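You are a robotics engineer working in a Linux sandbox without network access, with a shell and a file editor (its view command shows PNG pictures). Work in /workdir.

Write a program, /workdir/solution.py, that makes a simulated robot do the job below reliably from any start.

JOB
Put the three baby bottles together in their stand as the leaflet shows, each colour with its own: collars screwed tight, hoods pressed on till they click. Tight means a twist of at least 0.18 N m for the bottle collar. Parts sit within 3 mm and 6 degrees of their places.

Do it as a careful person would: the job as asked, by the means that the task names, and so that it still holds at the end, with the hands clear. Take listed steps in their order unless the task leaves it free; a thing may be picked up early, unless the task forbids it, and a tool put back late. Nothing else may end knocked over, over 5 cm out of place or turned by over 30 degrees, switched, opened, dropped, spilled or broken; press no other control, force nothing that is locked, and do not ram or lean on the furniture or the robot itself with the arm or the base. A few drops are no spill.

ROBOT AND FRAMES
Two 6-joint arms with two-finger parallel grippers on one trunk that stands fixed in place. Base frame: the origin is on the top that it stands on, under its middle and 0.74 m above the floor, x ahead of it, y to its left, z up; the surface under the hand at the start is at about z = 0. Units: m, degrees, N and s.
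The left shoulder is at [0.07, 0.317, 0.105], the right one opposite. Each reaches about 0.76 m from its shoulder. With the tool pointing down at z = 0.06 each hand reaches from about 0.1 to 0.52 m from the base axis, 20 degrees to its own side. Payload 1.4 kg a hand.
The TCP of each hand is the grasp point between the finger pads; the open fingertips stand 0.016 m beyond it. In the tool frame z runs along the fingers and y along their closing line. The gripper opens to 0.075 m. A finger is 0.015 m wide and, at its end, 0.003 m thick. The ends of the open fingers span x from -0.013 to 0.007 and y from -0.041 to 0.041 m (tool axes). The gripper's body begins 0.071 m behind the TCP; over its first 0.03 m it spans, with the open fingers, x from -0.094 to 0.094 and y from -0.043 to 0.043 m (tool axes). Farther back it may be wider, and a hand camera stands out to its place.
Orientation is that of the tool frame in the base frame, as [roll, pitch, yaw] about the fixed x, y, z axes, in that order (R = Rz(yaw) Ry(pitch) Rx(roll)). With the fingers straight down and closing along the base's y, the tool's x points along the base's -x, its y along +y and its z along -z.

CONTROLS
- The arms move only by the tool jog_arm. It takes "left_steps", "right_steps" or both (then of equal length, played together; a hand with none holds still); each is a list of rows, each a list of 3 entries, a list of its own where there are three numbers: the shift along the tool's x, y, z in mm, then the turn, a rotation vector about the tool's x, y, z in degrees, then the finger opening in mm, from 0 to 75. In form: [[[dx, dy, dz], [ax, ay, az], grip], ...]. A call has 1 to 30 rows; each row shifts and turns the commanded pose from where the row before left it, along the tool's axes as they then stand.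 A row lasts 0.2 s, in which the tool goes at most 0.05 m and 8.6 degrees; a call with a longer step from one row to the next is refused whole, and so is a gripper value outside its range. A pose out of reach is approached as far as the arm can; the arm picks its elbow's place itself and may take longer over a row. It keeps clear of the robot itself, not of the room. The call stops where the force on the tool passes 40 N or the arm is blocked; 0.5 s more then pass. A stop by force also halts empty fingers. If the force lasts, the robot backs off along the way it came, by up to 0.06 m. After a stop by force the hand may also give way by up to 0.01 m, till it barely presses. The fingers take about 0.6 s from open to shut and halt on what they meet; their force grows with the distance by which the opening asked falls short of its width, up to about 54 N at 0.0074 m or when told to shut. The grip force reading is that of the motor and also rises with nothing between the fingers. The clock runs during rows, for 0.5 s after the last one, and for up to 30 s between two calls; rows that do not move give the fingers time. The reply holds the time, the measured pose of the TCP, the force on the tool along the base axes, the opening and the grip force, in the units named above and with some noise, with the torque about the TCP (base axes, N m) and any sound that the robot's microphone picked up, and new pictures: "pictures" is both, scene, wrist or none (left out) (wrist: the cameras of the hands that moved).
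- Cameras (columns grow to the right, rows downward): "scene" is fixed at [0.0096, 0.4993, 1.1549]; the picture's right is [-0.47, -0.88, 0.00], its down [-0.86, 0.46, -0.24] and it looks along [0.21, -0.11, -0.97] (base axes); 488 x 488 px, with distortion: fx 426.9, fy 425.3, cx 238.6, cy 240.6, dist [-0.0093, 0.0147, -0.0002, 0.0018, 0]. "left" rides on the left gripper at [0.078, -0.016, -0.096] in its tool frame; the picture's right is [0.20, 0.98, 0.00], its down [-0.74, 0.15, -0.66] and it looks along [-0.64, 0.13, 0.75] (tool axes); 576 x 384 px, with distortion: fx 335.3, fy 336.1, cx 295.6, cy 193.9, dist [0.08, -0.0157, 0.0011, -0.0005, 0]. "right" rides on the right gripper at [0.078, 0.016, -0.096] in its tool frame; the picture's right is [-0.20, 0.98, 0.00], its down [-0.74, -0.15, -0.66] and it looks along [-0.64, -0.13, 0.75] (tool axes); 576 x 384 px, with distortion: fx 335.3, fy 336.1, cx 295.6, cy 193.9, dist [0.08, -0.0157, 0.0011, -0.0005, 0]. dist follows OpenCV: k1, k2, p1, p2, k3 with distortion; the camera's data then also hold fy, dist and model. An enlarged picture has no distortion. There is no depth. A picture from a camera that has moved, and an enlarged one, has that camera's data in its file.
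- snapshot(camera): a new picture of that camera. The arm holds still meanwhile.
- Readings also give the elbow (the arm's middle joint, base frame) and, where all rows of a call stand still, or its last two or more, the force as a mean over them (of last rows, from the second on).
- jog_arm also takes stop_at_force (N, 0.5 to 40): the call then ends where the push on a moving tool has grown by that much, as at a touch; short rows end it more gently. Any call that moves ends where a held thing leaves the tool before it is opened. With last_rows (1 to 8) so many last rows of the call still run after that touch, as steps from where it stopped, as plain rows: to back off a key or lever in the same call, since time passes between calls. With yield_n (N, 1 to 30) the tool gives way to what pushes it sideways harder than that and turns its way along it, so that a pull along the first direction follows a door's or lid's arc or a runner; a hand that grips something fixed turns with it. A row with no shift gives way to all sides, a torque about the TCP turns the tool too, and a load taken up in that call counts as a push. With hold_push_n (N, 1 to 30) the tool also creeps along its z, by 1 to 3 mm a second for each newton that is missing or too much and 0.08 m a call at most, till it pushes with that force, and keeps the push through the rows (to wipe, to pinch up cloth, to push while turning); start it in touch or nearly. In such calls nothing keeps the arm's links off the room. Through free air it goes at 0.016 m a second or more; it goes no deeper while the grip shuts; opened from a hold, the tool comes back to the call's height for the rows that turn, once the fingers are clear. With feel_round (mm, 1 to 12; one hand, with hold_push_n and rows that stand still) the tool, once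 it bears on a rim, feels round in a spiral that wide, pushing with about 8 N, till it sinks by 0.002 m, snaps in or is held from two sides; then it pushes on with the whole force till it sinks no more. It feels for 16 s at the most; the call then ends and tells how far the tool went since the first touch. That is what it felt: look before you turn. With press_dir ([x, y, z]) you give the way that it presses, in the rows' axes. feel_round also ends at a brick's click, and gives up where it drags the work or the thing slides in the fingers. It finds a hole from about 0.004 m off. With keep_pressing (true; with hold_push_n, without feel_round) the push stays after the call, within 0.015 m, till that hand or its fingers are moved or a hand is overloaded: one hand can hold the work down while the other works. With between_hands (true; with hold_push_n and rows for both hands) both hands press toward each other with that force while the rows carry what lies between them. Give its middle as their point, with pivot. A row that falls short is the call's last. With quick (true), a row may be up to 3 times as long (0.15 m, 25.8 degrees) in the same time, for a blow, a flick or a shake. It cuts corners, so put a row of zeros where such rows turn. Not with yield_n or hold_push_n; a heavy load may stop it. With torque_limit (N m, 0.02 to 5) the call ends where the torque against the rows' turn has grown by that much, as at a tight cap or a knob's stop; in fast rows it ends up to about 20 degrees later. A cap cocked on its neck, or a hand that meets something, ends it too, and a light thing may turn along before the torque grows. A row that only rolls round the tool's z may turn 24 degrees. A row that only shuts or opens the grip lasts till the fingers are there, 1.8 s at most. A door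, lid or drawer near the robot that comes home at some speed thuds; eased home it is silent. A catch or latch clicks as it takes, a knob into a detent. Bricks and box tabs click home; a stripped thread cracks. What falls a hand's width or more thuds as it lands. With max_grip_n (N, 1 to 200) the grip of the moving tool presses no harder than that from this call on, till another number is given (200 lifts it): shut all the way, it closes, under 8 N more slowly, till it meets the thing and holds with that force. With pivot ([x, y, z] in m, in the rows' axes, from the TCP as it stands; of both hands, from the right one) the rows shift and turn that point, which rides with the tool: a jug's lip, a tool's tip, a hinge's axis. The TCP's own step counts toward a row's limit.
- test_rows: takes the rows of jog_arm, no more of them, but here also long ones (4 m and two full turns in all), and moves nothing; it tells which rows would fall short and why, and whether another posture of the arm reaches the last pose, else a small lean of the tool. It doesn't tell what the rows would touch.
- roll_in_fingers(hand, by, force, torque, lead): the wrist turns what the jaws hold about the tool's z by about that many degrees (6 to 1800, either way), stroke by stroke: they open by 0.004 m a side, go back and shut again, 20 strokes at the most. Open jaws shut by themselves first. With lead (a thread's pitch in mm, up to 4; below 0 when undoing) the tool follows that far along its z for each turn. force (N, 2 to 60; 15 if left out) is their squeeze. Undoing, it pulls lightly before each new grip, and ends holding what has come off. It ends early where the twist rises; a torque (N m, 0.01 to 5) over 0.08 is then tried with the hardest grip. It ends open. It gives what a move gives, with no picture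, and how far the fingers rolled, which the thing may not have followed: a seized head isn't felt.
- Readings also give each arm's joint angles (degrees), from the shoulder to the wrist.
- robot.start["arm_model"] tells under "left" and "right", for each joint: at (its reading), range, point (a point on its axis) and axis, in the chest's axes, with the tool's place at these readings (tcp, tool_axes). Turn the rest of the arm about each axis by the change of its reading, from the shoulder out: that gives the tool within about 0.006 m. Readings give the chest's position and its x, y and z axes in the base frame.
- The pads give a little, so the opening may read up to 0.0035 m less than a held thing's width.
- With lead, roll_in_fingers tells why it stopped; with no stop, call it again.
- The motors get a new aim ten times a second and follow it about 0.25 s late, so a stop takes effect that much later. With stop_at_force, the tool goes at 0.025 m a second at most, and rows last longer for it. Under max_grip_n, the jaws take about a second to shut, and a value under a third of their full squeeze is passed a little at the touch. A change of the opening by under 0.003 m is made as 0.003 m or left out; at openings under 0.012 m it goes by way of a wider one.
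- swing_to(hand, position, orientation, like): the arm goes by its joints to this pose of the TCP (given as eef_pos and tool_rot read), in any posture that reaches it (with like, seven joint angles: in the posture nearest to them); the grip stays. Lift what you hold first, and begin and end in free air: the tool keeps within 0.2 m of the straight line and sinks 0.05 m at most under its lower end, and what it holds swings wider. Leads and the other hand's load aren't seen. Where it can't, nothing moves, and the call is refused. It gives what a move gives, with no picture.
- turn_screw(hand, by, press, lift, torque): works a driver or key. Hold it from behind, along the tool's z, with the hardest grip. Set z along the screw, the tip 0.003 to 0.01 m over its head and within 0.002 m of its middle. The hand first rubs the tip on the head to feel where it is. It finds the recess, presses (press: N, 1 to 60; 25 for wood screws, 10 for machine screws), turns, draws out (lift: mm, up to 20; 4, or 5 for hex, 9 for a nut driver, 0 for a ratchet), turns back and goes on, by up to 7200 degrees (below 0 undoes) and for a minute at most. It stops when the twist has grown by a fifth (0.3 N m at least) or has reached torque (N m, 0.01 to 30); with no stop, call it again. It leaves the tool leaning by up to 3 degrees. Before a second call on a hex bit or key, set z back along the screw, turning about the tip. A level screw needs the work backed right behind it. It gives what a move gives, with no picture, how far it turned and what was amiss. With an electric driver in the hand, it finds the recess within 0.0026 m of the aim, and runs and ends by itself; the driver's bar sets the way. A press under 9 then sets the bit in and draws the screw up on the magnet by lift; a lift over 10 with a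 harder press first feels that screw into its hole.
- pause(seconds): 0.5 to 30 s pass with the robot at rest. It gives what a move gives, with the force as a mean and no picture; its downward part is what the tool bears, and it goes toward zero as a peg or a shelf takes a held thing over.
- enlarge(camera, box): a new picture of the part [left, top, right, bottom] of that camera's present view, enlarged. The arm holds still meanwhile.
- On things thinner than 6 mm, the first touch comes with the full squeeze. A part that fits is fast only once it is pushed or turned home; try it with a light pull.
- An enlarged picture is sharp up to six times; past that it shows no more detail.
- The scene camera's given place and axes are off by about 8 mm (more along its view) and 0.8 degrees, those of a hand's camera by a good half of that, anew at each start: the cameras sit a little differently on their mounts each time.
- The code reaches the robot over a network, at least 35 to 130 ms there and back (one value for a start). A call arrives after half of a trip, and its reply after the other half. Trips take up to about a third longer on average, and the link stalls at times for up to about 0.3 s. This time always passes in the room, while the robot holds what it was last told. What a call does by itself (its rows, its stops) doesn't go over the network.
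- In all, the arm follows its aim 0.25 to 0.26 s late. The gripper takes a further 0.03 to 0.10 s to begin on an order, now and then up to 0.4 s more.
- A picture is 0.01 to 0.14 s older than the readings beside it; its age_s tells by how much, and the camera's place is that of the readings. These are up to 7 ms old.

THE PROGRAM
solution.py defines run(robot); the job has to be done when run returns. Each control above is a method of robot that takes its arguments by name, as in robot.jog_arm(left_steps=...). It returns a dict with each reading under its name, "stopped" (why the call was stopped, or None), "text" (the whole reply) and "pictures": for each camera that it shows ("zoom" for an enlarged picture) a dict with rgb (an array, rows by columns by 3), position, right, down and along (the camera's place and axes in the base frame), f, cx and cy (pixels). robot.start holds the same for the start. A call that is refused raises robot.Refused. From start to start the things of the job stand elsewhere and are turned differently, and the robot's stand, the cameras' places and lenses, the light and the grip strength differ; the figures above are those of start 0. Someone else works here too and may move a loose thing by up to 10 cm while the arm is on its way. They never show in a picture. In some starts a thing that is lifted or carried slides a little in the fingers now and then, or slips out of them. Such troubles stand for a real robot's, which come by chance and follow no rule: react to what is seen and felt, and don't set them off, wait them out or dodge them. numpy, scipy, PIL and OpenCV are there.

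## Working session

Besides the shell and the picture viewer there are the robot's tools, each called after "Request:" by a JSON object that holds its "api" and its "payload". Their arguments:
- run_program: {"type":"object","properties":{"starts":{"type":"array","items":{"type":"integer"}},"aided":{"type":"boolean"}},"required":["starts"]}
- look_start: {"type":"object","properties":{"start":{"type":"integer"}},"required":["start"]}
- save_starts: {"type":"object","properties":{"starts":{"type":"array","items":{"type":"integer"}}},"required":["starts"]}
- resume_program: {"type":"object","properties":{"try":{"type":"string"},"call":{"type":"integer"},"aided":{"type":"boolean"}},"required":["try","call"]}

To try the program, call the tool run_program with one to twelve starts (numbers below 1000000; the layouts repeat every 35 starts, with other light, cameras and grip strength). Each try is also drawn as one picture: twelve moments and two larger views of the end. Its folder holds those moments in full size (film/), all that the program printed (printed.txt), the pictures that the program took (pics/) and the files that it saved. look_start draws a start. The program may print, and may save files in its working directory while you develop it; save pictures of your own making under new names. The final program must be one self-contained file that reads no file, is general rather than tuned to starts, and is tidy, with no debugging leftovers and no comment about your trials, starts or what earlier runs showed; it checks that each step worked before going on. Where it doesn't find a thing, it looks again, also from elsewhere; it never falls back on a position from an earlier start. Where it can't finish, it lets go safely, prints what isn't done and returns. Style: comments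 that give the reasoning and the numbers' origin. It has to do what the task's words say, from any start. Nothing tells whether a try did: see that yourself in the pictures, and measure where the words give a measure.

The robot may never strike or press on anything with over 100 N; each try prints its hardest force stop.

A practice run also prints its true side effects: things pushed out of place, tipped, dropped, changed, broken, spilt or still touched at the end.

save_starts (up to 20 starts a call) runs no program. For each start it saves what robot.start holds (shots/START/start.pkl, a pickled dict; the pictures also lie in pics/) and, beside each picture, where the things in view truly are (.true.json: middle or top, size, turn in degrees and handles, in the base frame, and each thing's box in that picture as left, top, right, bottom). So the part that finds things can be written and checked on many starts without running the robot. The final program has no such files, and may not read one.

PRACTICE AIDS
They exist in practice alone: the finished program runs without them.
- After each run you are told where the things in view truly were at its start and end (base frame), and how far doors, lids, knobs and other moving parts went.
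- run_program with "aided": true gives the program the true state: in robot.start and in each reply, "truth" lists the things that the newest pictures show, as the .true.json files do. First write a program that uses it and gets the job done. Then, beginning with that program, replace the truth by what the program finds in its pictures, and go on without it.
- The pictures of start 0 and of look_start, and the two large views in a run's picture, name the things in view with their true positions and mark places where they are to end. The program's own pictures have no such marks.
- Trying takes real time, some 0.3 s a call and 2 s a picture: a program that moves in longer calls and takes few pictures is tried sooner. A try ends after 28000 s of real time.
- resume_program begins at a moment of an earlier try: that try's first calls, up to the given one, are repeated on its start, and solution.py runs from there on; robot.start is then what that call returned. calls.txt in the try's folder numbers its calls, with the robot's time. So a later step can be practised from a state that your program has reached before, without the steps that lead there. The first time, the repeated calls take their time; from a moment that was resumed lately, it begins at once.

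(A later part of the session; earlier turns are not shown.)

```bash
cd /workdir; cat src/47_hold.py src/50_job.py
```

```text
# ------------------------------------------------------------------------------ ways to hold a part
# A grip is the part's pose in tool axes. The jaws close across its axis, which passes between the
# pads at `height` and is leant against the tool by some angle: at 0 the tool comes straight from
# above, at positive leans its camera hangs low beside the part and sees it from the side.

Handling = namedtuple("Handling", "heights force leans best seat clear entry drop")
# heights: where it may be gripped (m); the first is the place from which it is put in its seat.
# force: of the grip (N), gentle on rubber and thin plastic.
# leans, best: the leans (degrees) at which the part is put in its seat, and the one preferred.
# seat: its foot's height over the ring's or bottle's. Over that seat: the height at which it clears
# what stands there, at which it enters its close fit, and at which it is let go (below 0: pushed).
HANDLING = {"bottle": Handling((.068, .045, .016), 20, (10, 60), 18, .001, .036, .022, -.002),
            "vent": Handling((.075, .036), 15, (-70, 70), 35, .0405, .078, .014, .005),
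            "teat": Handling((.031,), 12, (10, 50), 25, .1195, .018, .004, 0),
            "collar": Handling((.0135,), 30, (10, 45), 25, .1045, .059, .0175, -.002),
            "hood": Handling((.028,), 20, (10, 50), 25, .118, .046, .007, -.003)}
PADS = np.array([-.002, 0, .007])                   # the middle of the fingers' flat ends
SPARE = .017                                        # the jaws open this much wider than the part
LIFT = .05                                          # parts are neared and lifted over this height
AZIMUTHS = rad(np.arange(0, 360, 10))
FEASIBLE = .15                                      # see `ease`: 1.5 degrees of joint, 2 mm of space


def grip_on(part, lean, height=None, pads=PADS):
    axis = about(1, rad(lean)) @ -UP
    return Thing(part.kind, part.colour, pads - (height or HANDLING[part.kind].heights[0]) * axis, axis)


def lean_of(grip):
    return deg(np.arctan2(-grip.axis[0], -grip.axis[2]))


def height_of(grip):
    return (PADS - grip.place) @ grip.axis


def width_of(grip):
    bulk = BULK[grip.kind]
    return 2 * next((r for r, _, top in bulk if 1000 * height_of(grip) < top), bulk[-1][0]) / 1000


def lowest_finger(R, opening):
    """How far the fingers reach below the TCP."""
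    balls = FINGER_BALLS + [0, opening / 2, 0, 0]
    return (balls[:, 3] + abs(R[..., 2, 1:2]) * balls[:, 1] - R[..., 2, ::2] @ balls[:, :3:2].T).max(-1)


def tool_for(grip, place, axis, R):
    """The tool's pose, turned as little from R as may be, that has the gripped part at this pose."""
    R = swing(R @ grip.axis, axis) @ R
    return place - R @ grip.place, R


def upward(R):
    """The nearest way to straight up that leaves a part midway between open jaws."""
    return unit(UP - R[..., 1] * R[..., 2:, 1])


def ease(arm, room, grip, places, axes, rise, opening=None):
    """How easily the hand has this grip on a part at these poses, and `rise` above them, for each
    turn round the part's axis: 1 with 10 degrees of each joint and 15 mm of space to spare, 0 with
    none. Returns that and the tool's axes."""
    R = frame(axes)[:, None] @ about(2, AZIMUTHS) @ swing(grip.axis, UP)
    p = places[:, None] - R @ grip.place
    postures = [inverse(arm.foot(), p + lift * upward(R), R) for lift in (0, rise)]
    score = np.minimum(*map(arm.leeway, postures)) / rad(10)
    score = np.minimum(score, (.6 - abs(R[..., 2, 1])) / .15)       # jaws within 35 degrees of level
    opening = width_of(grip) + SPARE if opening is None else opening
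    # Where the fingers would reach below the part they can grip it up to 5 mm higher.
    bottoms = np.array([[Thing(grip.kind, None, *pose).lowest()[2]] for pose in zip(places, axes)])
    score = np.minimum(score, (p[..., 2] - lowest_finger(R, opening) - bottoms + .006) / .006)
    for q, load in zip(postures, (None, grip)):
        possible = score > FEASIBLE
        if possible.any():
            gaps = room.gap_at(arm.foot(), q[possible], hand_balls(arm.side, opening, load if rise > .02 else None))
            score[possible] = np.minimum(score[possible], gaps / .015)
    for q in arm.shunned:
        score = np.where(norm(postures[1] - q, axis=-1) < .4, np.minimum(score, (np.minimum(score, 1) + FEASIBLE) / 2), score)
    # Among easy ones, the roomier is taken, with level jaws and a straight wrist.
    liking = .05 * np.minimum(score, 2) - .3 * abs(R[..., 2, 1]) - .1 * abs(np.nan_to_num(postures[0][..., 4]))
    return np.clip(score, 0, 1) * (1 + liking), R


def lookouts(arm):
    """Postures, drawn at random, in which the camera looks down past raised fingers."""
    q = CHANCE.uniform(rad([-110, -35, 50, 25, -55, -110]), rad([110, 55, 135, 82, 55, 110]), (60000, 6))
    p, R = forward(arm.foot(), q)
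    eye, looking = p + R @ arm.mount[0], R @ arm.mount[1][:, 2]
    return q[(looking[:, 2] < -.45) & (p[:, 2] > .16) & (eye[:, 2] > .19) & (eye[:, 2] < .38)][:2500]


# ------------------------------------------------------------------------------ looking about

PARKED = {"left": rad([75, -25, 105, 80, 0, 0]), "right": rad([-75, -25, 105, 80, 0, 0])}     # folded, facing out


class Scout:
    """Moves the arms through the room and keeps the picture of it up to date."""

    def __init__(self, robot):
        self.arms = [Arm(robot, side) for side in SIDES]
        self.world, self.table = World(self.arms), Table()
        self.lookouts = {arm: lookouts(arm) for arm in self.arms}
        self.open_view = {arm: View(arm, robot.start["pictures"][arm.side]) for arm in self.arms}
        self.busy, self.eyes, self.stacks = None, [], {}
        # Till the survey knows better, a standing bottle may be anywhere and the walls are near.
        self.pegs, self.leaflet, self.wall, self.floor = [], (.45, -1, 1), -.6, .125
        self.area = np.stack(np.meshgrid(np.arange(.02, .64, .04), np.arange(-.84, .9, .04), [.02]), -1).reshape(-1, 3)

    def room(self, arm, but=()):
        """The room as this arm finds it, with the other one parked."""
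        other = self.arms[arm is self.arms[0]]
        joints, tip = chain(other.foot(), PARKED[other.side])[0], forward(other.foot(), PARKED[other.side])[0]
        rods = [(0 * UP, UP, .045), (0 * UP, .08 * UP, .07), (joints[0], joints[1] + .03 * UP, .075), (joints[4], tip, .1)]
        rods += [(base + [0, -.115, .03], base + [0, .115, .03], .05) for base in BASE.values()]     # their plates
        rods += [(a, b, .055) for a, b in zip(joints[1:4], joints[2:5])]
        rods += [(np.r_[peg, 0], np.r_[peg, PEG_TOP], PEG_RADIUS + .002) for peg in self.pegs]
        things = [t for t in self.world.things if not t.holder and t not in but]
        return Room(things, rods, self.leaflet, self.wall, self.floor)

    def park(self):
        if self.busy:
            self.busy.follow(route(self.busy, PARKED[self.busy.side], self.room(self.busy)))
        self.busy = None

    def go(self, arm, q):
        if arm is not self.busy:
            self.park()
        self.busy = arm
        arm.follow(route(arm, q, self.room(arm)))

    def look(self, arm):
        covered = [part for stack in self.stacks.values() for part in stack[2:-1]]
        return self.world.study(arm.snapshot().developed(), covered)

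    def face(self, arms, points, need, thing=None):
        """Bring a camera to where it shows the most of the points, each counted by its need, and from
        another side than the last looks. Returns that arm; the need of what it shows is cut."""
        choices = []
        for arm in arms:
            q, view, room = self.lookouts[arm], self.open_view[arm], self.room(arm, [thing])
            (p, R), (place, axes) = forward(arm.foot(), q), arm.camera()
            eyes = p + R @ place
            rays = np.float32(points[need > .01]) - np.float32(eyes[:, None])
            local = rays @ np.float32(R @ axes)
            clearing = cv2.distanceTransform(np.uint8(~view.finger_mask()), cv2.DIST_L2, 0)
            shows = ramp(sample(clearing, view.pixel(local)) * local[..., 2] / view.f, .012, .05 if thing else .035)
            shows *= ramp(-norm(rays, axis=-1), -.55, -.15 if thing else -.3)
            gain = shows @ need[need > .01] / (1 + .08 * norm(q - arm.posture(), axis=1)) * (1 if arm is self.busy else .6)
            for eye in self.eyes[-8:]:
                gain *= .3 + .7 * ramp(norm(eyes - eye, axis=1), .03, .14)
            if thing:                               # neither end on nor grazing
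                slant = deg(np.arccos(abs(unit(rays[:, 0]) @ thing.axis)))
                gain *= ramp(slant, 5, 35) * ramp(-unit(rays[:, 0])[:, 2], .2, .6)
            best = np.argsort(-gain * (arm.leeway(q) > .03))[:400]
            best = best[room.gap_at(arm.foot(), q[best], hand_balls(arm.side, OPEN)) > .03]
            if thing and len(best):
                sight = eyes[best, None] + rays[best] * np.linspace(.3, .92, 12)[:, None]
                gain[best] *= .3 + .7 * ramp(room.gap(sight, 0), .005, .025)
            choices += [(gain[i], arm, q[i], eyes[i], shows[i]) for i in best]
        for _, arm, q, eye, shows in sorted(choices, key=lambda choice: -choice[0])[:1]:
            self.eyes.append(eye)
            arm.grip = OPEN
            self.go(arm, q)
            need[need > .01] *= 1 - .6 * shows
            return arm
        raise Trouble("no place to look from")

    def inspect(self, thing, arm=None):
        arm = arm or min(self.arms, key=lambda a: norm(thing.place - a.foot()) - .08 * (a is self.busy))
        return self.look(self.face([arm], thing.middle()[None], np.ones(1), thing))

    def best(self, colour, kind):
        """The loose things of a sort, the surest first."""
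        things = [t for t in self.world.things if (t.colour, t.kind) == (colour, kind) and not t.seated]
        return sorted(things, key=lambda t: -min(t.credit, 1.3 * SURE) - t.best)

    def survey(self):
        """Calibrate both arms, and find the stand, the parts and what else is in the way."""
        for arm in self.arms:
            # The wrist is near the end of its range, so the hand leans outward as it rises.
            (p, R), pitch_axis = arm.pose(), chain(0, arm.posture())[1][1]
            arm.slide(p + (.2 - p[2]) * UP, turn(rad(-22) * pitch_axis) @ R, .03)
            arm.follow([PARKED[arm.side]])
        views, (x, y, _) = [], self.area.T
        for arm in self.arms:
            need, own = 1. * (x > .15) * (x < .52) * (abs(y - arm.foot()[1] / 3) < .33), []
            while len(own) < 6:
                own.append(self.face([arm], self.area, need).snapshot())
            arm.wood = wood_tint(own)
            self.world.learn_mount(own)
            for view in own:
                self.world.study(view.developed())
            views += own

        def sweep(need, enough, most):
            for _ in range(most):
                if enough():
                    break
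                doubtful = [t.middle() for t in self.world.things if t.credit < SURE]
                points, needs = np.array([*self.area, *doubtful]), np.r_[need, [6] * len(doubtful)]
                arm = self.face(self.arms, points, needs)
                views.append(arm.snapshot())
                self.world.study(views[-1].developed())
                need[:] = np.maximum(needs[:len(need)], .02 * (need > 0))

        rings = {(colour, "ring") for colour in COLOURS}
        sweep(1. * (x > .15) * (abs(y) < .45), lambda: not rings & self.world.missing(), 20)
        if rings & self.world.missing():
            raise Trouble("the stand was not found")
        self.stacks = {colour: self.best(colour, "ring")[:1] for colour in COLOURS}
        for ring, in self.stacks.values():
            ring.seated = True
        # The boards lie on either side of the stand, the leaflet behind it, a wall beyond the right board.
        middle = np.mean([ring.place[1] for ring, in self.stacks.values()])
        self.wall, self.leaflet = min(middle - .75, -.6), (.45, middle - .31, middle + .31)
        self.area = self.area[abs(y - middle - .02) < .58]
        need = 1. * (norm(self.area[:, None] - list(BASE.values()), axis=-1).min(1) > .09)
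        sweep(need, lambda: (need > .45).mean() < .04 and not self.world.missing(), 45)
        for view in views:
            self.table.add(view.developed())
        self.leaflet = self.table.leaflet(middle)
        self.pegs, self.floor = self.table.pegs(self.world.things, self.leaflet), BOARD
        for thing in [t for t in self.world.things if t.credit < SURE and (t.colour, t.kind) not in self.world.missing()]:
            if not thing.seated:
                self.world.remove(thing)

    def find(self, colour, kind, skip=0):
        """A loose part of this sort, just seen from near by. One that is gone is sought where it
        was first, and then all over the table."""
        need = np.full(len(self.area), .05)
        for _ in range(30):
            parts = self.best(colour, kind)
            if not parts:
                for place in self.world.last_seen.pop((colour, kind), []):
                    need += np.exp(-norm(self.area[:, :2] - place[:2], axis=1) ** 2 / .12 ** 2)
                need /= need.max()
                self.look(self.face(self.arms, self.area, need))
                continue
            part = parts[skip % len(parts)]
            score = self.inspect(part).get(part)
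            if score is None:
                part.credit -= .15
            unsure = kind == "bottle" and part.axis[2] < .5 and part.sense < .15
            if score and part in self.world.things and part.credit > SURE and not unsure:
                return part
        raise Trouble(f"no {colour} {kind} found")
```

```bash
cd /workdir; sed -n 1,260p src/60_job.py
```

```text
# ------------------------------------------------------------------------------ the job

# The leaflet's order. A stack is a ring and what stands in it.
PARTS = ("bottle", "vent", "teat", "collar", "hood")
PITCH, TIGHT = .003, .0975                          # the thread's pitch, and the tight collar's foot over the bottle's
BULB, PINCH = .0122, .0095                          # a teat's bulb, and the opening asked to hold it with some 10 N
ATTEMPTS = 10                                       # for each part; a change of grip counts as one


def base_of(stack, kind):
    return stack[0] if kind == "bottle" else stack[:2][-1]


def seat_of(stack, kind):
    """Where the foot of a part belongs. The parts of a stack are tied in the filter, so the top
    one, which was seen last, tells as well as any."""
    return np.r_[stack[-1].place[:2], base_of(stack, kind).place[2] + HANDLING[kind].seat]


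class Planner(Scout):
    """Chooses arms and grips."""

    def seating(self, arm, grip, stack):
        """The ease of putting a part in its seat with this grip, and the tool's axes for it."""
        how, lean = HANDLING[grip.kind], lean_of(grip)
        if not how.leans[0] - 10 < lean < how.leans[1] + 10 or height_of(grip) < how.heights[0] - .03:
            return 0, None
        score, R = ease(arm, self.room(arm, stack), grip, (seat_of(stack, grip.kind) + how.drop * UP)[None],
                        UP[None], how.clear - how.drop)
        outside = max(how.leans[0] - lean, lean - how.leans[1], 0)
        return score.max() * (1 - abs(abs(lean) - how.best) / 200 - .2 * (lean < 0) - outside / 25), R[0, score.argmax()]

    def relays(self, part, stack):
        """Poses on bare wood in which the part could be put down to be gripped anew, and how
        easily it would get to its seat from each."""
        long = part.kind in ("bottle", "vent")
        spots = np.array([np.r_[spot, 0] for spot in self.table.spots(.06 if long else .04)]).reshape(-1, 3)
        others = np.array([t.middle() for t in self.world.things if t is not part and not t.holder])
        reach = norm(spots[:, None] - list(BASE.values()), axis=-1).min(1)
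        spots = spots[(reach > .17) & (reach < .5) & (spots[:, 0] > .14) & (spots[:, 0] < self.leaflet[0] - .08)
                      & (spots[:, 1] > self.wall + .2) & (norm(spots[:, None, :2] - others[:, :2], axis=-1).min(1) > .1)]
        if not len(spots):
            raise Trouble("no free place on the table")
        chosen = [spots[norm(spots - stack[0].place, axis=1).argmin()]]
        while len(chosen) < min(len(spots), 12):    # spread out, but near the stand for choice
            apart = norm(spots[:, None] - chosen, axis=-1).min(1)
            chosen.append(spots[np.argmax(apart / (.15 + norm(spots - stack[0].place, axis=1)) ** 2)])
        poses = [Thing(part.kind, part.colour, 0 * UP, axis) for axis in resting_axes(part.kind, True)
                 if -.5 < axis[2] < (.5 if part.kind == "vent" else 2)]
        places = np.array([spot - pose.middle() * [1, 1, 0] - pose.lowest()[2] * UP for spot in chosen for pose in poses])
        axes = np.array([pose.axis for pose in poses] * len(chosen))
        # From a pose that leads nowhere it is at least within easy reach for another change of grip.
        onward = .14 - .1 * norm(places - [.3, stack[0].place[1], 0], axis=1) + .02 * axes[:, 2]
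        for arm in self.arms:
            for grip in (grip_on(part, lean) for lean in range(-65, 66, 10)):
                final = self.seating(arm, grip, stack)[0]
                if final > FEASIBLE:
                    score = ease(arm, self.room(arm, [part]), grip, places, axes, LIFT)[0].max(1)
                    onward = np.maximum(onward, np.minimum(score, final))
        # A short part that is let go at a tilt rights itself; on its side it may roll.
        return places, axes, onward * (1 if long else np.interp(axes[:, 2], [.5, .95, 1], [.3, .6, 1]))

    def relay(self, arm, grip, part, relays):
        """The best of these poses for a grip: its worth, place, axis and the tool's axes."""
        places, axes, onward = relays
        score, R = ease(arm, self.room(arm, [part]), grip, places, axes, LIFT)
        worth = np.minimum(score, onward[:, None] + .1 * score * onward[:, None]) * (score > FEASIBLE)
        i, j = np.unravel_index(worth.argmax(), worth.shape)
        return worth[i, j], places[i], axes[i], R[i, j]

    def choose_grip(self, part, stack):
        """The arm, grip and tool's axes that take the part to its seat, or else to a relay."""
        picks = []
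        for arm in self.arms:
            room = self.room(arm, [part])
            for rank, height in enumerate(HANDLING[part.kind].heights):
                for grip in (grip_on(part, lean, height) for lean in range(-145, 146, 5)):
                    score, R = ease(arm, room, grip, part.place[None], part.axis[None], LIFT)
                    if score.max() > FEASIBLE:
                        picks.append((score.max() * .8 ** rank, arm, grip, R[0, score.argmax()]))
        picks.sort(key=lambda pick: -pick[0])

        def both(first, second):
            return (min(first, second) + .1 * (first + second)) * (second > 0)

        finals = [self.seating(arm, grip, stack)[0] for _, arm, grip, _ in picks]
        worths = [both(pick[0], final * (final > FEASIBLE + .05)) for pick, final in zip(picks, finals)]
        if picks and max(worths) < .5:
            relays, tried = self.relays(part, stack), set()
            for i, (score, arm, grip, _) in enumerate(picks):
                sort = arm, round(lean_of(grip) / 15)
                if sort not in tried and len(tried) < 16:
                    tried.add(sort)
                    worths[i] = max(worths[i], .6 * both(score, self.relay(arm, grip, part, relays)[0]))
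        if max(worths, default=0) <= 0:
            raise Trouble(f"no grip on the {part}")
        return picks[np.argmax(worths)][1:]

    def choose_stroke(self, stack):
        """The arm and grip with the widest free swing round the collar: also the azimuths of its
        start and end, and one between them at which the hand can come down."""
        collar, choices = stack[-1], []
        places = stack[1].place + np.outer([HANDLING["collar"].seat, TIGHT], UP)
        for arm in self.arms:
            room = self.room(arm, stack)
            for lean in range(10, 45, 5):
                grip = grip_on(collar, lean)
                free = ease(arm, room, grip, places, np.array([UP, UP]), 0, OPEN)[0].min(0) > .35
                way_in = ease(arm, room, grip, places[:1], UP[None], LIFT, OPEN)[0][0]
                for i in np.nonzero(free & (way_in > FEASIBLE))[0]:
                    ahead, back = (min(np.cumprod(np.roll(free, -i)[:0:-1][::way]).sum(), 8) for way in (-1, 1))
                    choices.append((ahead + back + 4 * way_in[i] - lean / 10 + 2 * (arm is self.busy),
                                    arm, grip, AZIMUTHS[i] + rad(10) * np.array([ahead, 0, -back])))
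        if not choices:
            raise Trouble(f"no room to turn the {collar}")
        return max(choices, key=lambda choice: choice[0])[1:]


class Job(Planner):
    def __init__(self, robot):
        super().__init__(robot)
        self.fast = set()                           # collars that are tight and hoods that have clicked
        self.failures = Counter()                   # by colour and stage
        self.serving = None                         # the colour that is being worked on

    # -------------------------------------------------------------------------- picking and placing

    def hover(self, arm, p, R, rise, extra=.02):
        """Go to `rise` above a pose, or somewhat higher if the arm reaches."""
        q = inverse(arm.foot(), p + np.linspace(rise, rise + extra, 5)[:, None] * upward(R), R)
        good = (arm.leeway(q) > .05) & (self.room(arm).gap_at(arm.foot(), np.nan_to_num(q), arm.balls()) > .005)
        if arm.leeway(q[:1]) < 0:
            raise Trouble(f"the {arm.side} arm does not reach")
        arm.goal = q[0]
        self.go(arm, q[np.nonzero(good)[0].max(initial=0)])

    def lift(self, arm, rise):
        """Rise by as much of this as the arm can."""
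        p, R = arm.pose()
        lifts = np.arange(.005, rise + .001, .005)
        reached = np.cumprod(arm.leeway(inverse(arm.foot(), p + lifts[:, None] * upward(R), R)) > .015).sum()
        if reached:
            arm.expect(arm.slide(p + lifts[reached - 1] * upward(R), R))

    def lower(self, arm, p, R, step, force):
        """Go down to a pose, or to a touch; returns how far short that is. The joints' friction can
        feel like a touch, but only once."""
        for _ in range(2):
            through = arm.slide(p, R, step, stop_at_force=force)
            short = (arm.pose()[0] - p)[2]
            if through or short < .002:
                break
            arm.expect("row's line" in arm.halt)
        return short

    def holds(self, arm, grip):
        # The pads give by up to 3.5 mm. Empty jaws go all the way to the opening asked.
        return max(width_of(grip) - .006, arm.grip + .0004) < arm.opening < width_of(grip) + .004

    def pick(self, arm, part, grip, R):
        arm.grip = width_of(grip) + SPARE

        def pose():
            p, R_now = tool_for(grip, part.place, part.axis, R)
            dig = part.lowest()[2] + .001 - p[2] + lowest_finger(R_now, arm.grip)
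            return p + np.clip(dig, 0, .006) * upward(R_now), R_now

        def check():
            for _ in range(3):
                before = part.middle()
                if self.look(arm).get(part) == 0 or part not in self.world.things:
                    arm.goal = None
                    raise Trouble(f"the {part} is no longer where it was")
                if norm(part.middle() - before) < .005:
                    break

        self.hover(arm, *pose(), LIFT)
        check()
        p, R = pose()
        arm.settle(p + (LIFT - .01) * upward(R), R, .002, 2)
        if self.lower(arm, p, R, .012, 12) > .005:
            raise Trouble(f"the hand met something on its way to the {part}")
        check()
        arm.settle(*pose(), .001, 2)
        arm.set_grip(PINCH * (part.kind == "teat"), HANDLING[part.kind].force)
        if not self.holds(arm, grip):
            raise Trouble(f"the grip on the {part} failed at {1000 * arm.opening:.0f} mm")
        # The jaws have centred it and turned it square to themselves. A teat's bulb gives, and all of it with it.
        held, height = part.within(*arm.pose()), height_of(grip)
        axis = unit(held.axis * [1, 0, 1])
        dent = np.sqrt(np.clip(1 - arm.opening / BULB, .01, .3)) * (part.kind == "teat")
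        arm.gripped = Thing(part.kind, part.colour, held.at(height) * [1, 0, 1] - height * axis, axis, np.array([0, dent, 0]))
        arm.load = part
        self.world.renew(part, arm.gripped, .002, rad(4), arm)
        self.lift(arm, LIFT + .02)
        self.watch(arm)

    def watch(self, arm, stack=()):
        """Look at the held part, which may have slid in the fingers, and at the stack below it. All
        pictures show the part alike and share their errors, so each starts from the grip as taken."""
        part = arm.load
        for shift, tilt in ((.0015, 4), (.006, 12)):
            if not self.holds(arm, arm.gripped):
                raise Trouble(f"the {part} has slipped")
            self.world.renew(part, arm.gripped, np.array([shift, .0007, shift]), rad(tilt), arm)
            shown = self.look(arm)
            if shown.get(part) != 0:
                break
        if tilt > 4 and (shown.get(part) or 0) > .7:
            arm.gripped = copy(part)
        if stack and stack[-1].credit < 0 and not shown.get(stack[-1]):
            raise Trouble(f"the {stack[-1]} is no longer where it was")

    def release(self, arm, place, axis):
        """The held part is expected to come to rest like this."""
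        part, arm.load = arm.load, None
        self.world.renew(part, Thing(part.kind, part.colour, place, axis), .003, rad(6))
        part.credit, part.best, part.sense = 1.9 * SURE, 0, .15

    def let_go(self, arm, place, axis, rise):
        self.release(arm, place, axis)
        arm.set_grip(width_of(arm.gripped) + SPARE)
        self.lift(arm, rise)

    def set_down(self, arm, stack):
        part = arm.load
        worth, place, axis, R = self.relay(arm, part, part, self.relays(part, stack))
        if worth <= 0:
            raise Trouble(f"no place to put the {part} down")
        self.hover(arm, *tool_for(part, place, axis, R), LIFT)
        self.watch(arm)
        p, R = tool_for(part, place, axis, R)
        p[2] = max(p[2], lowest_finger(R, arm.opening + SPARE) + .002)
        arm.settle(p + .012 * UP, R, .0015, 3)
        self.lower(arm, p - .0015 * UP, R, .004, 6)
        down = part.carried(*arm.pose())
        if axis[2] < .5:
            self.world.dropped.add((part.colour, part.kind))
        self.let_go(arm, down.place, UP if axis[2] > .5 else down.axis, LIFT + .02)
        self.look(arm)

    def put(self, arm, stack, R):
        """Lower the held part into its seat, steering by pictures that show both."""
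        part, how = arm.load, HANDLING[arm.load.kind]

        def pose(rise):
            return tool_for(part, seat_of(stack, part.kind) + rise * UP, UP, R)

        def line_up(rise, within):
            for _ in range(4):
                self.watch(arm, stack)
                held = part.carried(*arm.pose())
                off = held.place - seat_of(stack, part.kind) - rise * UP
                if norm(off[:2]) < within and abs(off[2]) < .003 and angle_between(held.axis, UP) < rad(2):
                    break
                arm.settle(*pose(rise), .7 * within)

        self.hover(arm, *pose(0), how.clear)
```

```bash
cd /workdir; sed -n 261,520p src/60_job.py
```

```text
        line_up(how.clear, .002)
        for _ in range(3):
            arm.settle(*pose(how.entry + .004))
            line_up(how.entry + .004, .0009)
            short = self.lower(arm, *pose(how.drop), .004, 8) + min(how.drop, 0)
            if short < .004:
                return self.let_go(arm, seat_of(stack, part.kind), UP, max(how.clear, LIFT) + .015)
            print(f"the {part} caught {1000 * short:.0f} mm above its seat")
            self.world.shake(stack[1:] or stack, np.array([.001, .001, 0]) * (len(stack) > 1))
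            self.lift(arm, how.entry + .006 - short)
        raise Trouble(f"the {part} does not go in")

    def sits(self, part, stack):
        """Whether the part is upright on the stack's axis at the height of its seat."""
        # A hood rests a little high till it is pressed.
        height, sunk = HANDLING[part.kind].seat + .002 * (part.kind == "hood"), .004 if part.kind == "hood" else .003
        if len(stack) > 1:
            self.world.shake(stack[1:], np.array([.0008, .0008, 0]))
        for attempt in range(4):
            shown = self.inspect(part) if attempt or not self.busy else self.look(self.busy)
            if part not in self.world.things:
                return False
            if shown.get(part) == 0:
                self.world.shake([part], .004, rad(8))
            elif shown.get(part):
                off = part.middle() - base_of(stack, part.kind).at(height + MIDDLE[part.kind])
                # The task allows 3 mm and 6 degrees; a single look has to show it well within that.
                misfit = max(norm(off[:2]) / .003, abs(off[2]) / sunk, angle_between(part.axis, UP) / rad(6))
                if misfit < (.65 if attempt == 0 else 1):
                    return True
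                if attempt > 1:
                    break
        return False

    def add_part(self, stack):
        """Take the stack's next part one stage on: to its seat, or to where it can be gripped better."""
        kind = PARTS[len(stack) - 1]
        colour = {"vent": "blue", "teat": "beige"}.get(kind, stack[0].colour)
        failures = self.failures[stack[0].colour, len(stack)]

        def on_top():
            return next((t for t in self.best(colour, kind) if norm(t.place - seat_of(stack, kind)) < .035), None)

        def accept(part):
            if not part or not self.sits(part, stack):
                return False
            self.world.tie(part, base_of(stack, kind), HANDLING[kind].seat,
                           [.001, .001, .003 if kind in ("collar", "hood") else .0004], rad(.7))
            part.seated = True
            stack.append(part)
            print(f"{part} placed")
            return True

        carried_over = self.busy and self.busy.load
        if not carried_over:
            if accept(on_top()):
                return
            part = on_top() or self.find(colour, kind, failures)
            arm, grip, R = self.choose_grip(part, stack)
            self.pick(arm, part, grip, R)
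        arm, part = self.busy, self.busy.load
        score, R = self.seating(arm, part, stack)
        # After trouble with a part in the hand, a new grip is tried every other time.
        if part.kind != kind or score < FEASIBLE or carried_over and failures % 2 == 0:
            return self.set_down(arm, stack)
        arm.heard = ""
        self.put(arm, stack, R)
        if kind == "hood" and "snap" in arm.heard:
            self.fast.add(part)
        if not accept(part):
            raise Trouble(f"the {part} does not sit in its place")

    # -------------------------------------------------------------------------- screwing and pressing

    def screw(self, stack):
        """Turn the collar on in strokes. The bottle spins freely in its ring and is held only by the
        friction under its foot, about 0.02 N m for each newton of push: so the push is the clutch."""
        bottle, collar = stack[1], stack[-1]
        arm, grip, (start, way_in, end) = self.choose_stroke(stack)

        def poses(a, b):
            R = about(2, np.linspace(a, b, int(abs(b - a) / rad(7)) + 2)[1:]) @ swing(grip.axis, UP)
            return collar.place - R @ grip.place, R

        def pose(a):
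            return [x[-1] for x in poses(a, a)]

        def swing_round(a, b):
            arm.expect(arm.play(arm.motors_for(inverse(arm.foot(), *poses(a, b))), rest=1))

        arm.grip = OPEN
        self.hover(arm, *pose(way_in), LIFT, .01)
        self.look(arm)
        arm.expect(arm.slide(*pose(way_in), .012))
        azimuth, turned, since_down, stops = way_in, 0, 0, 0
        while True:
            swing_round(azimuth, start)
            azimuth = start
            self.world.shake([collar], np.array([0, 0, .001]))
            self.world.shake(stack[1:], np.array([.0005, .0005, 0]))
            self.look(arm)
            # The collar comes down by 7 mm in all. One that jams high up is cocked on its thread.
            high = collar.place[2] - bottle.place[2] - TIGHT
            down = high < .0025
            since_down *= down
            print(f"  turned {deg(turned):.0f} high {1000 * high:.1f} stops {stops}")
            if down and stops >= 2 or since_down > rad(900) or turned > rad(2200) or stops >= 5:
                break
            arm.settle(*pose(start), .001, 3)
            arm.set_grip(0, 32)
            if not self.holds(arm, grip):
                raise Trouble(f"the grip on the {collar} failed")
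            p, R = poses(start, end)
            p[:, 2] = arm.pose()[0][2] - np.linspace(0, PITCH * (start - end) / (2 * np.pi), len(p))
            q = np.array([arm.posture(), *inverse(arm.foot(), p, R)])
            pushing = arm.motors_for(q) + arm.yielding(q, PADS, 18 if since_down < rad(450) else 25)
            arm.play([(arm.aim + pushing[0]) / 2, pushing[0]], rest=1)
            through = arm.play(pushing[1:], rest=1, torque_limit=.25)
            print("  end ", arm.reading("ft_force"), arm.reading("ft_torque"), arm.halt[:60], arm.heard)
            stroke = max(-turn_of(arm.pose()[1] @ pose(start)[1].T)[2], 0)
            azimuth, turned, since_down = start - stroke, turned + stroke, since_down + stroke
            stops = stops + 1 if "torque" in arm.halt else 0
            if through:
                arm.play([arm.motors_for(q[-1])], rest=0)
            arm.set_grip(OPEN)
        swing_round(azimuth, way_in)
        self.lift(arm, LIFT + .015)
        if not (down and stops >= 2):
            raise Trouble(f"the {collar} does not get tight")
        self.fast.add(collar)
        print(f"{collar} tight")

    def press(self, stack):
        """Press the hood on with shut fingertips, so that no hard grip has to carry the push."""
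        hood, tip, choices = stack[-1], np.array([.005, 0, .016]), []
        for arm in self.arms:
            for lean in range(15, 50, 5):
                grip = grip_on(hood, lean, .0466, tip)
                score, R = ease(arm, self.room(arm, stack), grip, hood.place[None], UP[None], .015, 0)
                choices.append((score.max() - lean / 200 + .2 * (arm is self.busy), arm, grip, R[0, score.argmax()]))
        _, arm, grip, R = max(choices, key=lambda choice: choice[0])
        self.hover(arm, *tool_for(grip, hood.place, UP, R), .015, .01)
        self.look(arm)
        arm.set_grip(0, 10)
        p, R = tool_for(grip, hood.place, UP, R)
        arm.settle(p + .004 * UP, R, .001, 3)
        arm.heard = ""
        arm.slide(p - .001 * UP, R, .004)
        for force in (7, 13, 19, 25, 30, 34):       # push fits take 5 to about 25 N
            q = inverse(arm.foot(), np.r_[p[:2], arm.pose()[0][2]], R)
            through = arm.play([arm.motors_for(q) + arm.yielding(q, tip, force)], rest=3)
            print("  press", force, arm.reading("ft_force"), (1000 * (arm.pose()[0] - p)).round(1), arm.heard)
            if "snap" in arm.heard or not through:
                break
        arm.play([arm.motors_for(q)], rest=0)
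        if "snap" in arm.heard:
            self.fast.add(hood)
        self.lift(arm, .025)
        arm.set_grip(OPEN)
        self.world.shake([hood], np.array([.0005, .0005, .002]))
        if hood not in self.fast:
            raise Trouble(f"the {hood} did not click")
        print(f"{hood} clicked")

    # -------------------------------------------------------------------------- the whole

    def recover(self, trouble):
        """After any trouble: note a lost part, open an empty hand and get it out of the thick."""
        print(f"trouble: {trouble}")
        for arm in self.arms:
            arm.shunned += [] if arm.goal is None else [arm.goal]
            arm.goal = None
        arm = self.busy
        if not arm:
            return
        arm.play([arm.motors])
        if arm.load and not self.holds(arm, arm.gripped):
            part = arm.load
            self.world.dropped.add((part.colour, part.kind))
            seat = seat_of(self.stacks[self.serving], part.kind)
            if norm((part.carried(*arm.pose()).place - seat)[:2]) < .015:
                self.release(arm, seat, UP)         # it may have fallen into its place
            else:
                self.world.lose(part)
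                arm.load = None
        if not arm.load and arm.grip <= PINCH:
            arm.set_grip(min(arm.opening + SPARE, OPEN))
        if self.room(arm).gap_at(arm.foot(), arm.posture()[None], arm.balls()) < .02:
            with suppress(Trouble):
                self.lift(arm, LIFT)

    def stage(self, stack):
        """From 1 for the bare ring to 6; a half less while the collar or the hood is loose."""
        return len(stack) - .5 * (stack[-1].kind in ("collar", "hood") and stack[-1] not in self.fast)

    def assemble(self):
        """Do each of the leaflet's steps for all three bottles before the next."""
        while True:
            jobs, holding = [], self.busy and self.busy.load
            for colour, stack in self.stacks.items():
                top = stack[-1]
                if top.credit < 0 and top.kind not in ("ring", "collar") and top not in self.fast:
                    stack.pop()                     # missed in several pictures: it is checked anew
                    top.seated, top.credit = False, 1.9 * SURE
                stage = self.stage(stack)
                if stage < 6 and self.failures[colour, stage] < ATTEMPTS and (not holding or colour == self.serving):
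                    jobs.append((stage, self.failures[colour, stage], colour))
            if not jobs and not (holding and self.empty_hand()):
                return
            if not jobs:
                continue
            stage, _, self.serving = min(jobs)
            stack = self.stacks[self.serving]
            try:
                {4.5: self.screw, 5.5: self.press}.get(stage, self.add_part)(stack)
            except Trouble as trouble:
                self.recover(trouble)
            self.failures[self.serving, stage] += 1
            for arm in self.arms:
                arm.goal = None

    def empty_hand(self):
        """Put down a part that can't be fitted; as a last resort, on whatever is below it."""
        arm = self.busy
        for _ in range(3):
            try:
                if arm.load:
                    self.set_down(arm, self.stacks[self.serving])
            except Trouble as trouble:
                self.recover(trouble)
        if arm.load:
            p, R = arm.pose()
            with suppress(Trouble):
                self.lower(arm, p - arm.load.carried(p, R).lowest()[2] * UP, R, .01, 6)
            down = arm.load.carried(*arm.pose())
            with suppress(Trouble):
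                self.let_go(arm, down.place, down.axis, LIFT)
        return True

    def report(self):
        for colour in COLOURS:
            stage = self.stage(self.stacks[colour]) if self.stacks else 1
            step = {4.5: "tightening the collar", 5.5: "pressing the hood on"}.get(stage)
            print(f"{colour} bottle done" if stage == 6 else
                  f"not done: the {colour} bottle, from {step or 'fitting the ' + PARTS[int(stage) - 1]} on")


def run(robot):
    job = Job(robot)
    try:
        job.survey()
        job.assemble()
    except Trouble as trouble:
        job.recover(trouble)
    with suppress(Trouble):
        job.park()
    job.report()
```

```bash
cd /workdir; cat src/30_world.py
```

```text
# ------------------------------------------------------------------------------ what is where

CELL = .003
SURE = 1.2                                          # credit that no single picture can give


class World:
    """One Kalman filter over both arms' faults and all things' places and axes. Each sighting thus
    both finds a thing and calibrates the arm, and the newest one counts most where the hand now is."""

    def __init__(self, arms):
        self.arms, self.things = arms, []
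        self.covariance = block_diag(fault_covariance(), fault_covariance())
        self.looked_from = {arm: arm.motors for arm in arms}
        self.last_seen = {}                         # where each sort of part last went missing
        self.dropped = set()                        # the sorts that may lie any way up

    def rows(self, member):
        size = len(FAULT_SPREAD)
        if member in self.arms:
            return size * self.arms.index(member) + np.arange(size)
        return 2 * size + 6 * self.things.index(member) + np.arange(6)

    def add(self, thing, shift, tilt):
        self.things.append(thing)
        self.covariance = block_diag(self.covariance, thing.spread(shift, tilt))

    def remove(self, thing):
        for axis in (0, 1):
            self.covariance = np.delete(self.covariance, self.rows(thing), axis)
        self.things.remove(thing)

    def lose(self, thing):
        if thing.rested or thing.holder:
            place = thing.holder.pose()[0] if thing.holder else thing.place
            self.last_seen.setdefault((thing.colour, thing.kind), []).append(place)
        self.remove(thing)

    def renew(self, thing, pose, shift, tilt, holder=None):
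        """Start a thing afresh at the pose of another."""
        self.remove(thing)
        thing.place, thing.axis, thing.dent, thing.holder = pose.place, pose.axis, pose.dent, holder
        self.add(thing, shift, tilt)

    def shake(self, things, shift, tilt=0.):
        """These things may have been moved a little, all as one."""
        rows = np.concatenate([self.rows(thing) for thing in things])
        self.covariance[np.ix_(rows, rows)] += np.tile(things[0].spread(shift, tilt), (len(things),) * 2)

    def joined(self, rates):
        whole = np.zeros((len(next(iter(rates.values()))), len(self.covariance)))
        for member, rate in rates.items():
            whole[:, self.rows(member)] = rate
        return whole

    def learn(self, rates, misfit, noise, limit=np.inf):
        """Take in a measurement that misses its forecast by `misfit` and changes with the members at
        these rates. One that is off by many times the spread counts less; beyond `limit`, not at all."""
        rates = self.joined(rates)
        shared = self.covariance @ rates.T
        spread = rates @ shared + noise
        surprise = misfit @ np.linalg.solve(spread, misfit)
        if surprise > limit:
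            return False
        gain = np.linalg.solve(spread * max(1, surprise / (6 + 2 * len(misfit))), shared.T).T
        self.covariance = self.covariance - gain @ shared.T
        self.covariance = (self.covariance + self.covariance.T) / 2
        change = gain @ misfit
        for arm in self.arms:
            arm.faults = arm.faults + change[self.rows(arm)]
        for thing in self.things:
            thing.nudge(change[self.rows(thing)])
        return True

    def learn_mount(self, views):
        arm, misfit = views[0].arm, mount_misfit(views)
        mount, faults = slice(MOUNT_SHIFT.start, MOUNT_TURN.stop), np.zeros(len(FAULT_SPREAD))

        def residuals(x):
            return np.r_[misfit(np.r_[faults[:mount.start], x * FAULT_SPREAD[mount], 0, 0, 0]) / 2, x]

        for softness in (10, 3, .7):
            best = least_squares(residuals, faults[mount] / FAULT_SPREAD[mount], loss="cauchy", f_scale=softness, diff_step=None,
                                 jac=lambda x: np.array([residuals(x + e) - residuals(x - e) for e in .02 * np.eye(6)]).T / .04)
            faults[mount] = best.x * FAULT_SPREAD[mount]
        arm.faults[mount], rows = faults[mount], self.rows(arm)[mount]
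        self.covariance[np.ix_(rows, rows)] = (np.linalg.inv(best.jac.T @ best.jac + np.eye(6))
                                               * np.outer(FAULT_SPREAD[mount], FAULT_SPREAD[mount]))
        return best

    def rest(self, thing):
        """A loose thing touches the table or a board; a ring stands level on its plate."""
        thing.rested = True
        if thing.kind == "ring":
            self.learn({thing: np.eye(6)[2:5]}, np.r_[BOARD, 0, 0] - thing.state()[2:5], np.diag([.0003, .002, .002]) ** 2, 60)
            return
        r, h, z = thing.lowest()
        rate = np.r_[UP, -r * unit(thing.axis[:2]), h]
        self.learn({thing: rate[None]}, np.array([BOARD / 2 - z]), np.array([[.004 ** 2]]), 16)

    def tie(self, thing, base, height, shift, tilt):
        """The thing sits on the other's axis at this height, within a shift and a tilt."""
        rate = np.eye(6) + height * np.eye(6, k=3)
        self.learn({thing: np.eye(6), base: -rate}, rate @ base.state() - thing.state(),
                   np.diag(np.r_[shift, tilt, tilt, 1] ** 2))

    def forecast(self, view, thing):
        """The thing in the camera's frame, and how that changes with the arm's faults and its own state."""
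        arm, small = view.arm, 1e-5
        faults = arm.faults + np.r_[[0 * arm.faults], small * np.eye(len(arm.faults))]
        p, R = arm.camera(faults) if thing.holder else view.pose(faults)
        states = np.c_[apply(R.swapaxes(1, 2), thing.place - p), thing.axis @ R]
        return thing.within(p[0], R[0]), {arm: (states[1:] - states[0]).T / small, thing: block_diag(R[0].T, R[0].T)}

    def take_in(self, view, thing, sighting, limit):
        guess, rates = self.forecast(view, thing)
        return self.learn(rates, sighting.thing.state() - guess.state(), sighting.covariance, limit)

    def in_view(self, view):
        """The things in front of the camera, each in the camera's frame."""
        pose, camera = view.pose(), view.arm.camera()
        seen = {t: t.within(*camera if t.holder else pose) for t in self.things if t.holder in (None, view.arm)}
        return {t: s for t, s in seen.items() if .03 < s.middle()[2] and norm(s.middle()) < .6
                and (abs(s.middle()[:2]) - .03 < s.middle()[2] * view.centre / view.f).all()}

    def drift(self, view):
        """What was learnt of the wander fades over some 30 degrees of the joints' way."""
        arm, rows = view.arm, self.rows(view.arm)[WANDER]
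        kept = np.exp(-norm(view.motors - self.looked_from[arm]) / rad(30) - .01)
        self.looked_from[arm], arm.faults[WANDER] = view.motors, kept * arm.faults[WANDER]
        self.covariance[rows] *= kept
        self.covariance[:, rows] *= kept
        self.covariance[rows, rows] += (1 - kept ** 2) * FAULT_SPREAD[WANDER] ** 2

    def track(self, view, thing):
        """Follow a known thing into a view: its score, 0 if it is missing, None if it is hidden."""
        guess, rates = self.forecast(view, thing)
        rates = self.joined(rates)
        others = [seen for t, seen in self.in_view(view).items() if t is not thing]
        sighting = fit(view, guess, rates @ self.covariance @ rates.T, others, thing.kind == "teat" or bool(thing.holder))
        if not sighting or sighting.share < .25:
            return None
        if sighting.score < GOOD or not self.take_in(view, thing, sighting, 60):
            if sighting.share < .6:
                return None
            thing.credit -= SURE * sighting.share
            return 0
        thing.credit = min(thing.credit + sighting.score * sighting.share, 1.9 * SURE)
        thing.best = max(thing.best, sighting.score * min(sighting.share + .2, 1))
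        if thing.kind == "bottle" and not thing.holder and thing.axis[2] < .5:
            # Its coloured band is the same both ways round; only the measuring lines tell.
            twin = fit(view, sighting.thing.reversed(), sighting.covariance * 1e-6, others)
            thing.sense += (sighting.score - twin.score) * sighting.share if twin else 0
            if thing.sense < 0:
                thing.sense *= -1
                self.renew(thing, thing.reversed(), .003, rad(4))
        return sighting.score

    def missing(self):
        """The sorts of part of which not all are known for sure."""
        sure = [(t.colour, t.kind) for t in self.things if t.credit > SURE or t.seated or t.holder]
        return {(colour, kind) for colour in KINDS for kind in KINDS[colour]
                if sure.count((colour, kind)) < (3 if kind in ("vent", "teat") else 1)}

    def study(self, view, covered=()):
        """Bring everything up to date from a view; returns what `track` said of each thing."""
        self.drift(view)
        # The plainest things come first, so that the faint ones are sought in a narrow place.
        order = sorted(self.in_view(view), key=lambda t: (not t.holder, t.kind in ("bottle", "teat"), -t.credit))
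        shown = {thing: self.track(view, thing) for thing in order if thing not in covered}
        # A loose thing that fits poorly may be of another kind, or tilted: it is sought anew.
        poor = [t for t, score in shown.items() if score is not None and not (t.seated or t.holder)
                and score < .8 and t.best < .9]
        wanted = self.missing() | {(t.colour, kind) for t in poor for kind in KINDS[t.colour]}
        known = [seen for t, seen in self.in_view(view).items() if t not in poor and shown.get(t) != 0 or t.seated or t.holder]
        for sighting in discover(view, known, wanted, self.dropped):
            thing = sighting.thing.carried(*view.pose())
            rivals = [t for t in self.things if not t.holder and t.colour == thing.colour
                      and norm(t.middle() - thing.middle()) < .028]
            if all(not t.seated and (shown.get(t) == 0 or sighting.score > max(shown.get(t) or 0, t.best - .05) + .06)
                   for t in rivals):
                for rival in rivals:
                    self.remove(rival)
                self.add(thing, .1, 1)
                self.take_in(view, thing, sighting, np.inf)
                thing.credit = thing.best = sighting.score * sighting.share
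        for thing in [t for t in self.things if not (t.seated or t.holder)]:
            if thing.credit < .1:
                self.lose(thing)
            elif thing.credit > SURE and not thing.rested:
                self.rest(thing)
        return shown


class Table:
    """What the pictures show of the top itself, averaged over all views on a grid of 3 mm: where it
    is bare wood, how deep its tint is, and where it is black at the height of the pegs' holes."""

    def __init__(self):
        self.cells = np.stack(np.meshgrid(np.arange(0, .7, CELL), np.arange(-.9, .92, CELL), indexing="ij"), -1)
        self.sums, self.counts = np.zeros((2, 3) + self.cells.shape[:2], np.float32)

    def add(self, view):
        p, R = view.pose()
        grey = view.image.mean(2)
        wood = (abs(view.cold) < .07) & (abs(view.deep) < .2)
        around = cv2.medianBlur(grey.astype(np.uint8), 25)
        hole = ramp(1 - grey / (around + 5.), .45, .65) * (blur(wood, 6) < .5)
        for layer, (z, image) in enumerate(((0, wood), (0, np.clip(view.deep, -.25, .1)), (PEG_TOP, hole))):
            points = (self.cells - p[:2]) @ R[:2] + (z - p[2]) * R[2]
            pixels = view.pixel(points)
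            usable = sample(np.float32(~view.fingers), pixels) * (norm(points, axis=-1) < .5)
            self.sums[layer] += usable * sample(np.float32(image), pixels)
            self.counts[layer] += usable

    def mean(self, layer):
        return self.sums[layer] / (self.counts[layer] + .5)

    def spots(self, radius):
        """Places 3 cm apart with bare wood all round."""
        clearing = CELL * cv2.distanceTransform(np.uint8(self.mean(0) > .5), cv2.DIST_L2, 0)
        return self.cells[::10, ::10][clearing[::10, ::10] > radius]

    def leaflet(self, middle):
        """The leaflet's foot, 0.42 m long and roughly behind the stand, is a step from the wood's tint
        to the paper's. Returns its x and its least and most y, with room for its being askew."""
        x, y = np.moveaxis(self.cells, -1, 0)
        deep = blur(self.mean(1), 1)
        step = np.clip(np.roll(deep, 4, 0) - np.roll(deep, -4, 0), 0, .15)
        best = np.argmax(cv2.blur(step, (round(.42 / CELL), 3)) * (x > .42) * (x < .62) * (abs(y - middle) < .11))
        return x.flat[best] - .008, y.flat[best] - .222, y.flat[best] + .222

    def pegs(self, things, leaflet):
        """The row of three black spots that is not made of collars, print or the robot's screws."""
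        black = np.minimum(blur(self.mean(2), 1), .3)
        x, y = np.moveaxis(self.cells, -1, 0)
        black[(x < .12) | (x > leaflet[0] - .03) & (y > leaflet[1]) & (y < leaflet[2]) | (y < leaflet[1])] = 0
        for thing in things:
            if thing.kind == "collar":
                black[norm(self.cells - thing.place[:2], axis=-1) < .045] = 0
        rows = []
        for step in PEG_PITCH * about(2, rad(np.arange(0, 180, 1.5)))[:, :2, 0]:
            shift = np.round(step / CELL).astype(int)
            total = black + np.roll(black, shift, (0, 1)) + np.roll(black, -shift, (0, 1))
            rows.append((total.max(), self.cells.reshape(-1, 2)[total.argmax()] + np.outer([-1, 0, 1], step)))
        return max(rows, key=lambda row: row[0])[1]
```

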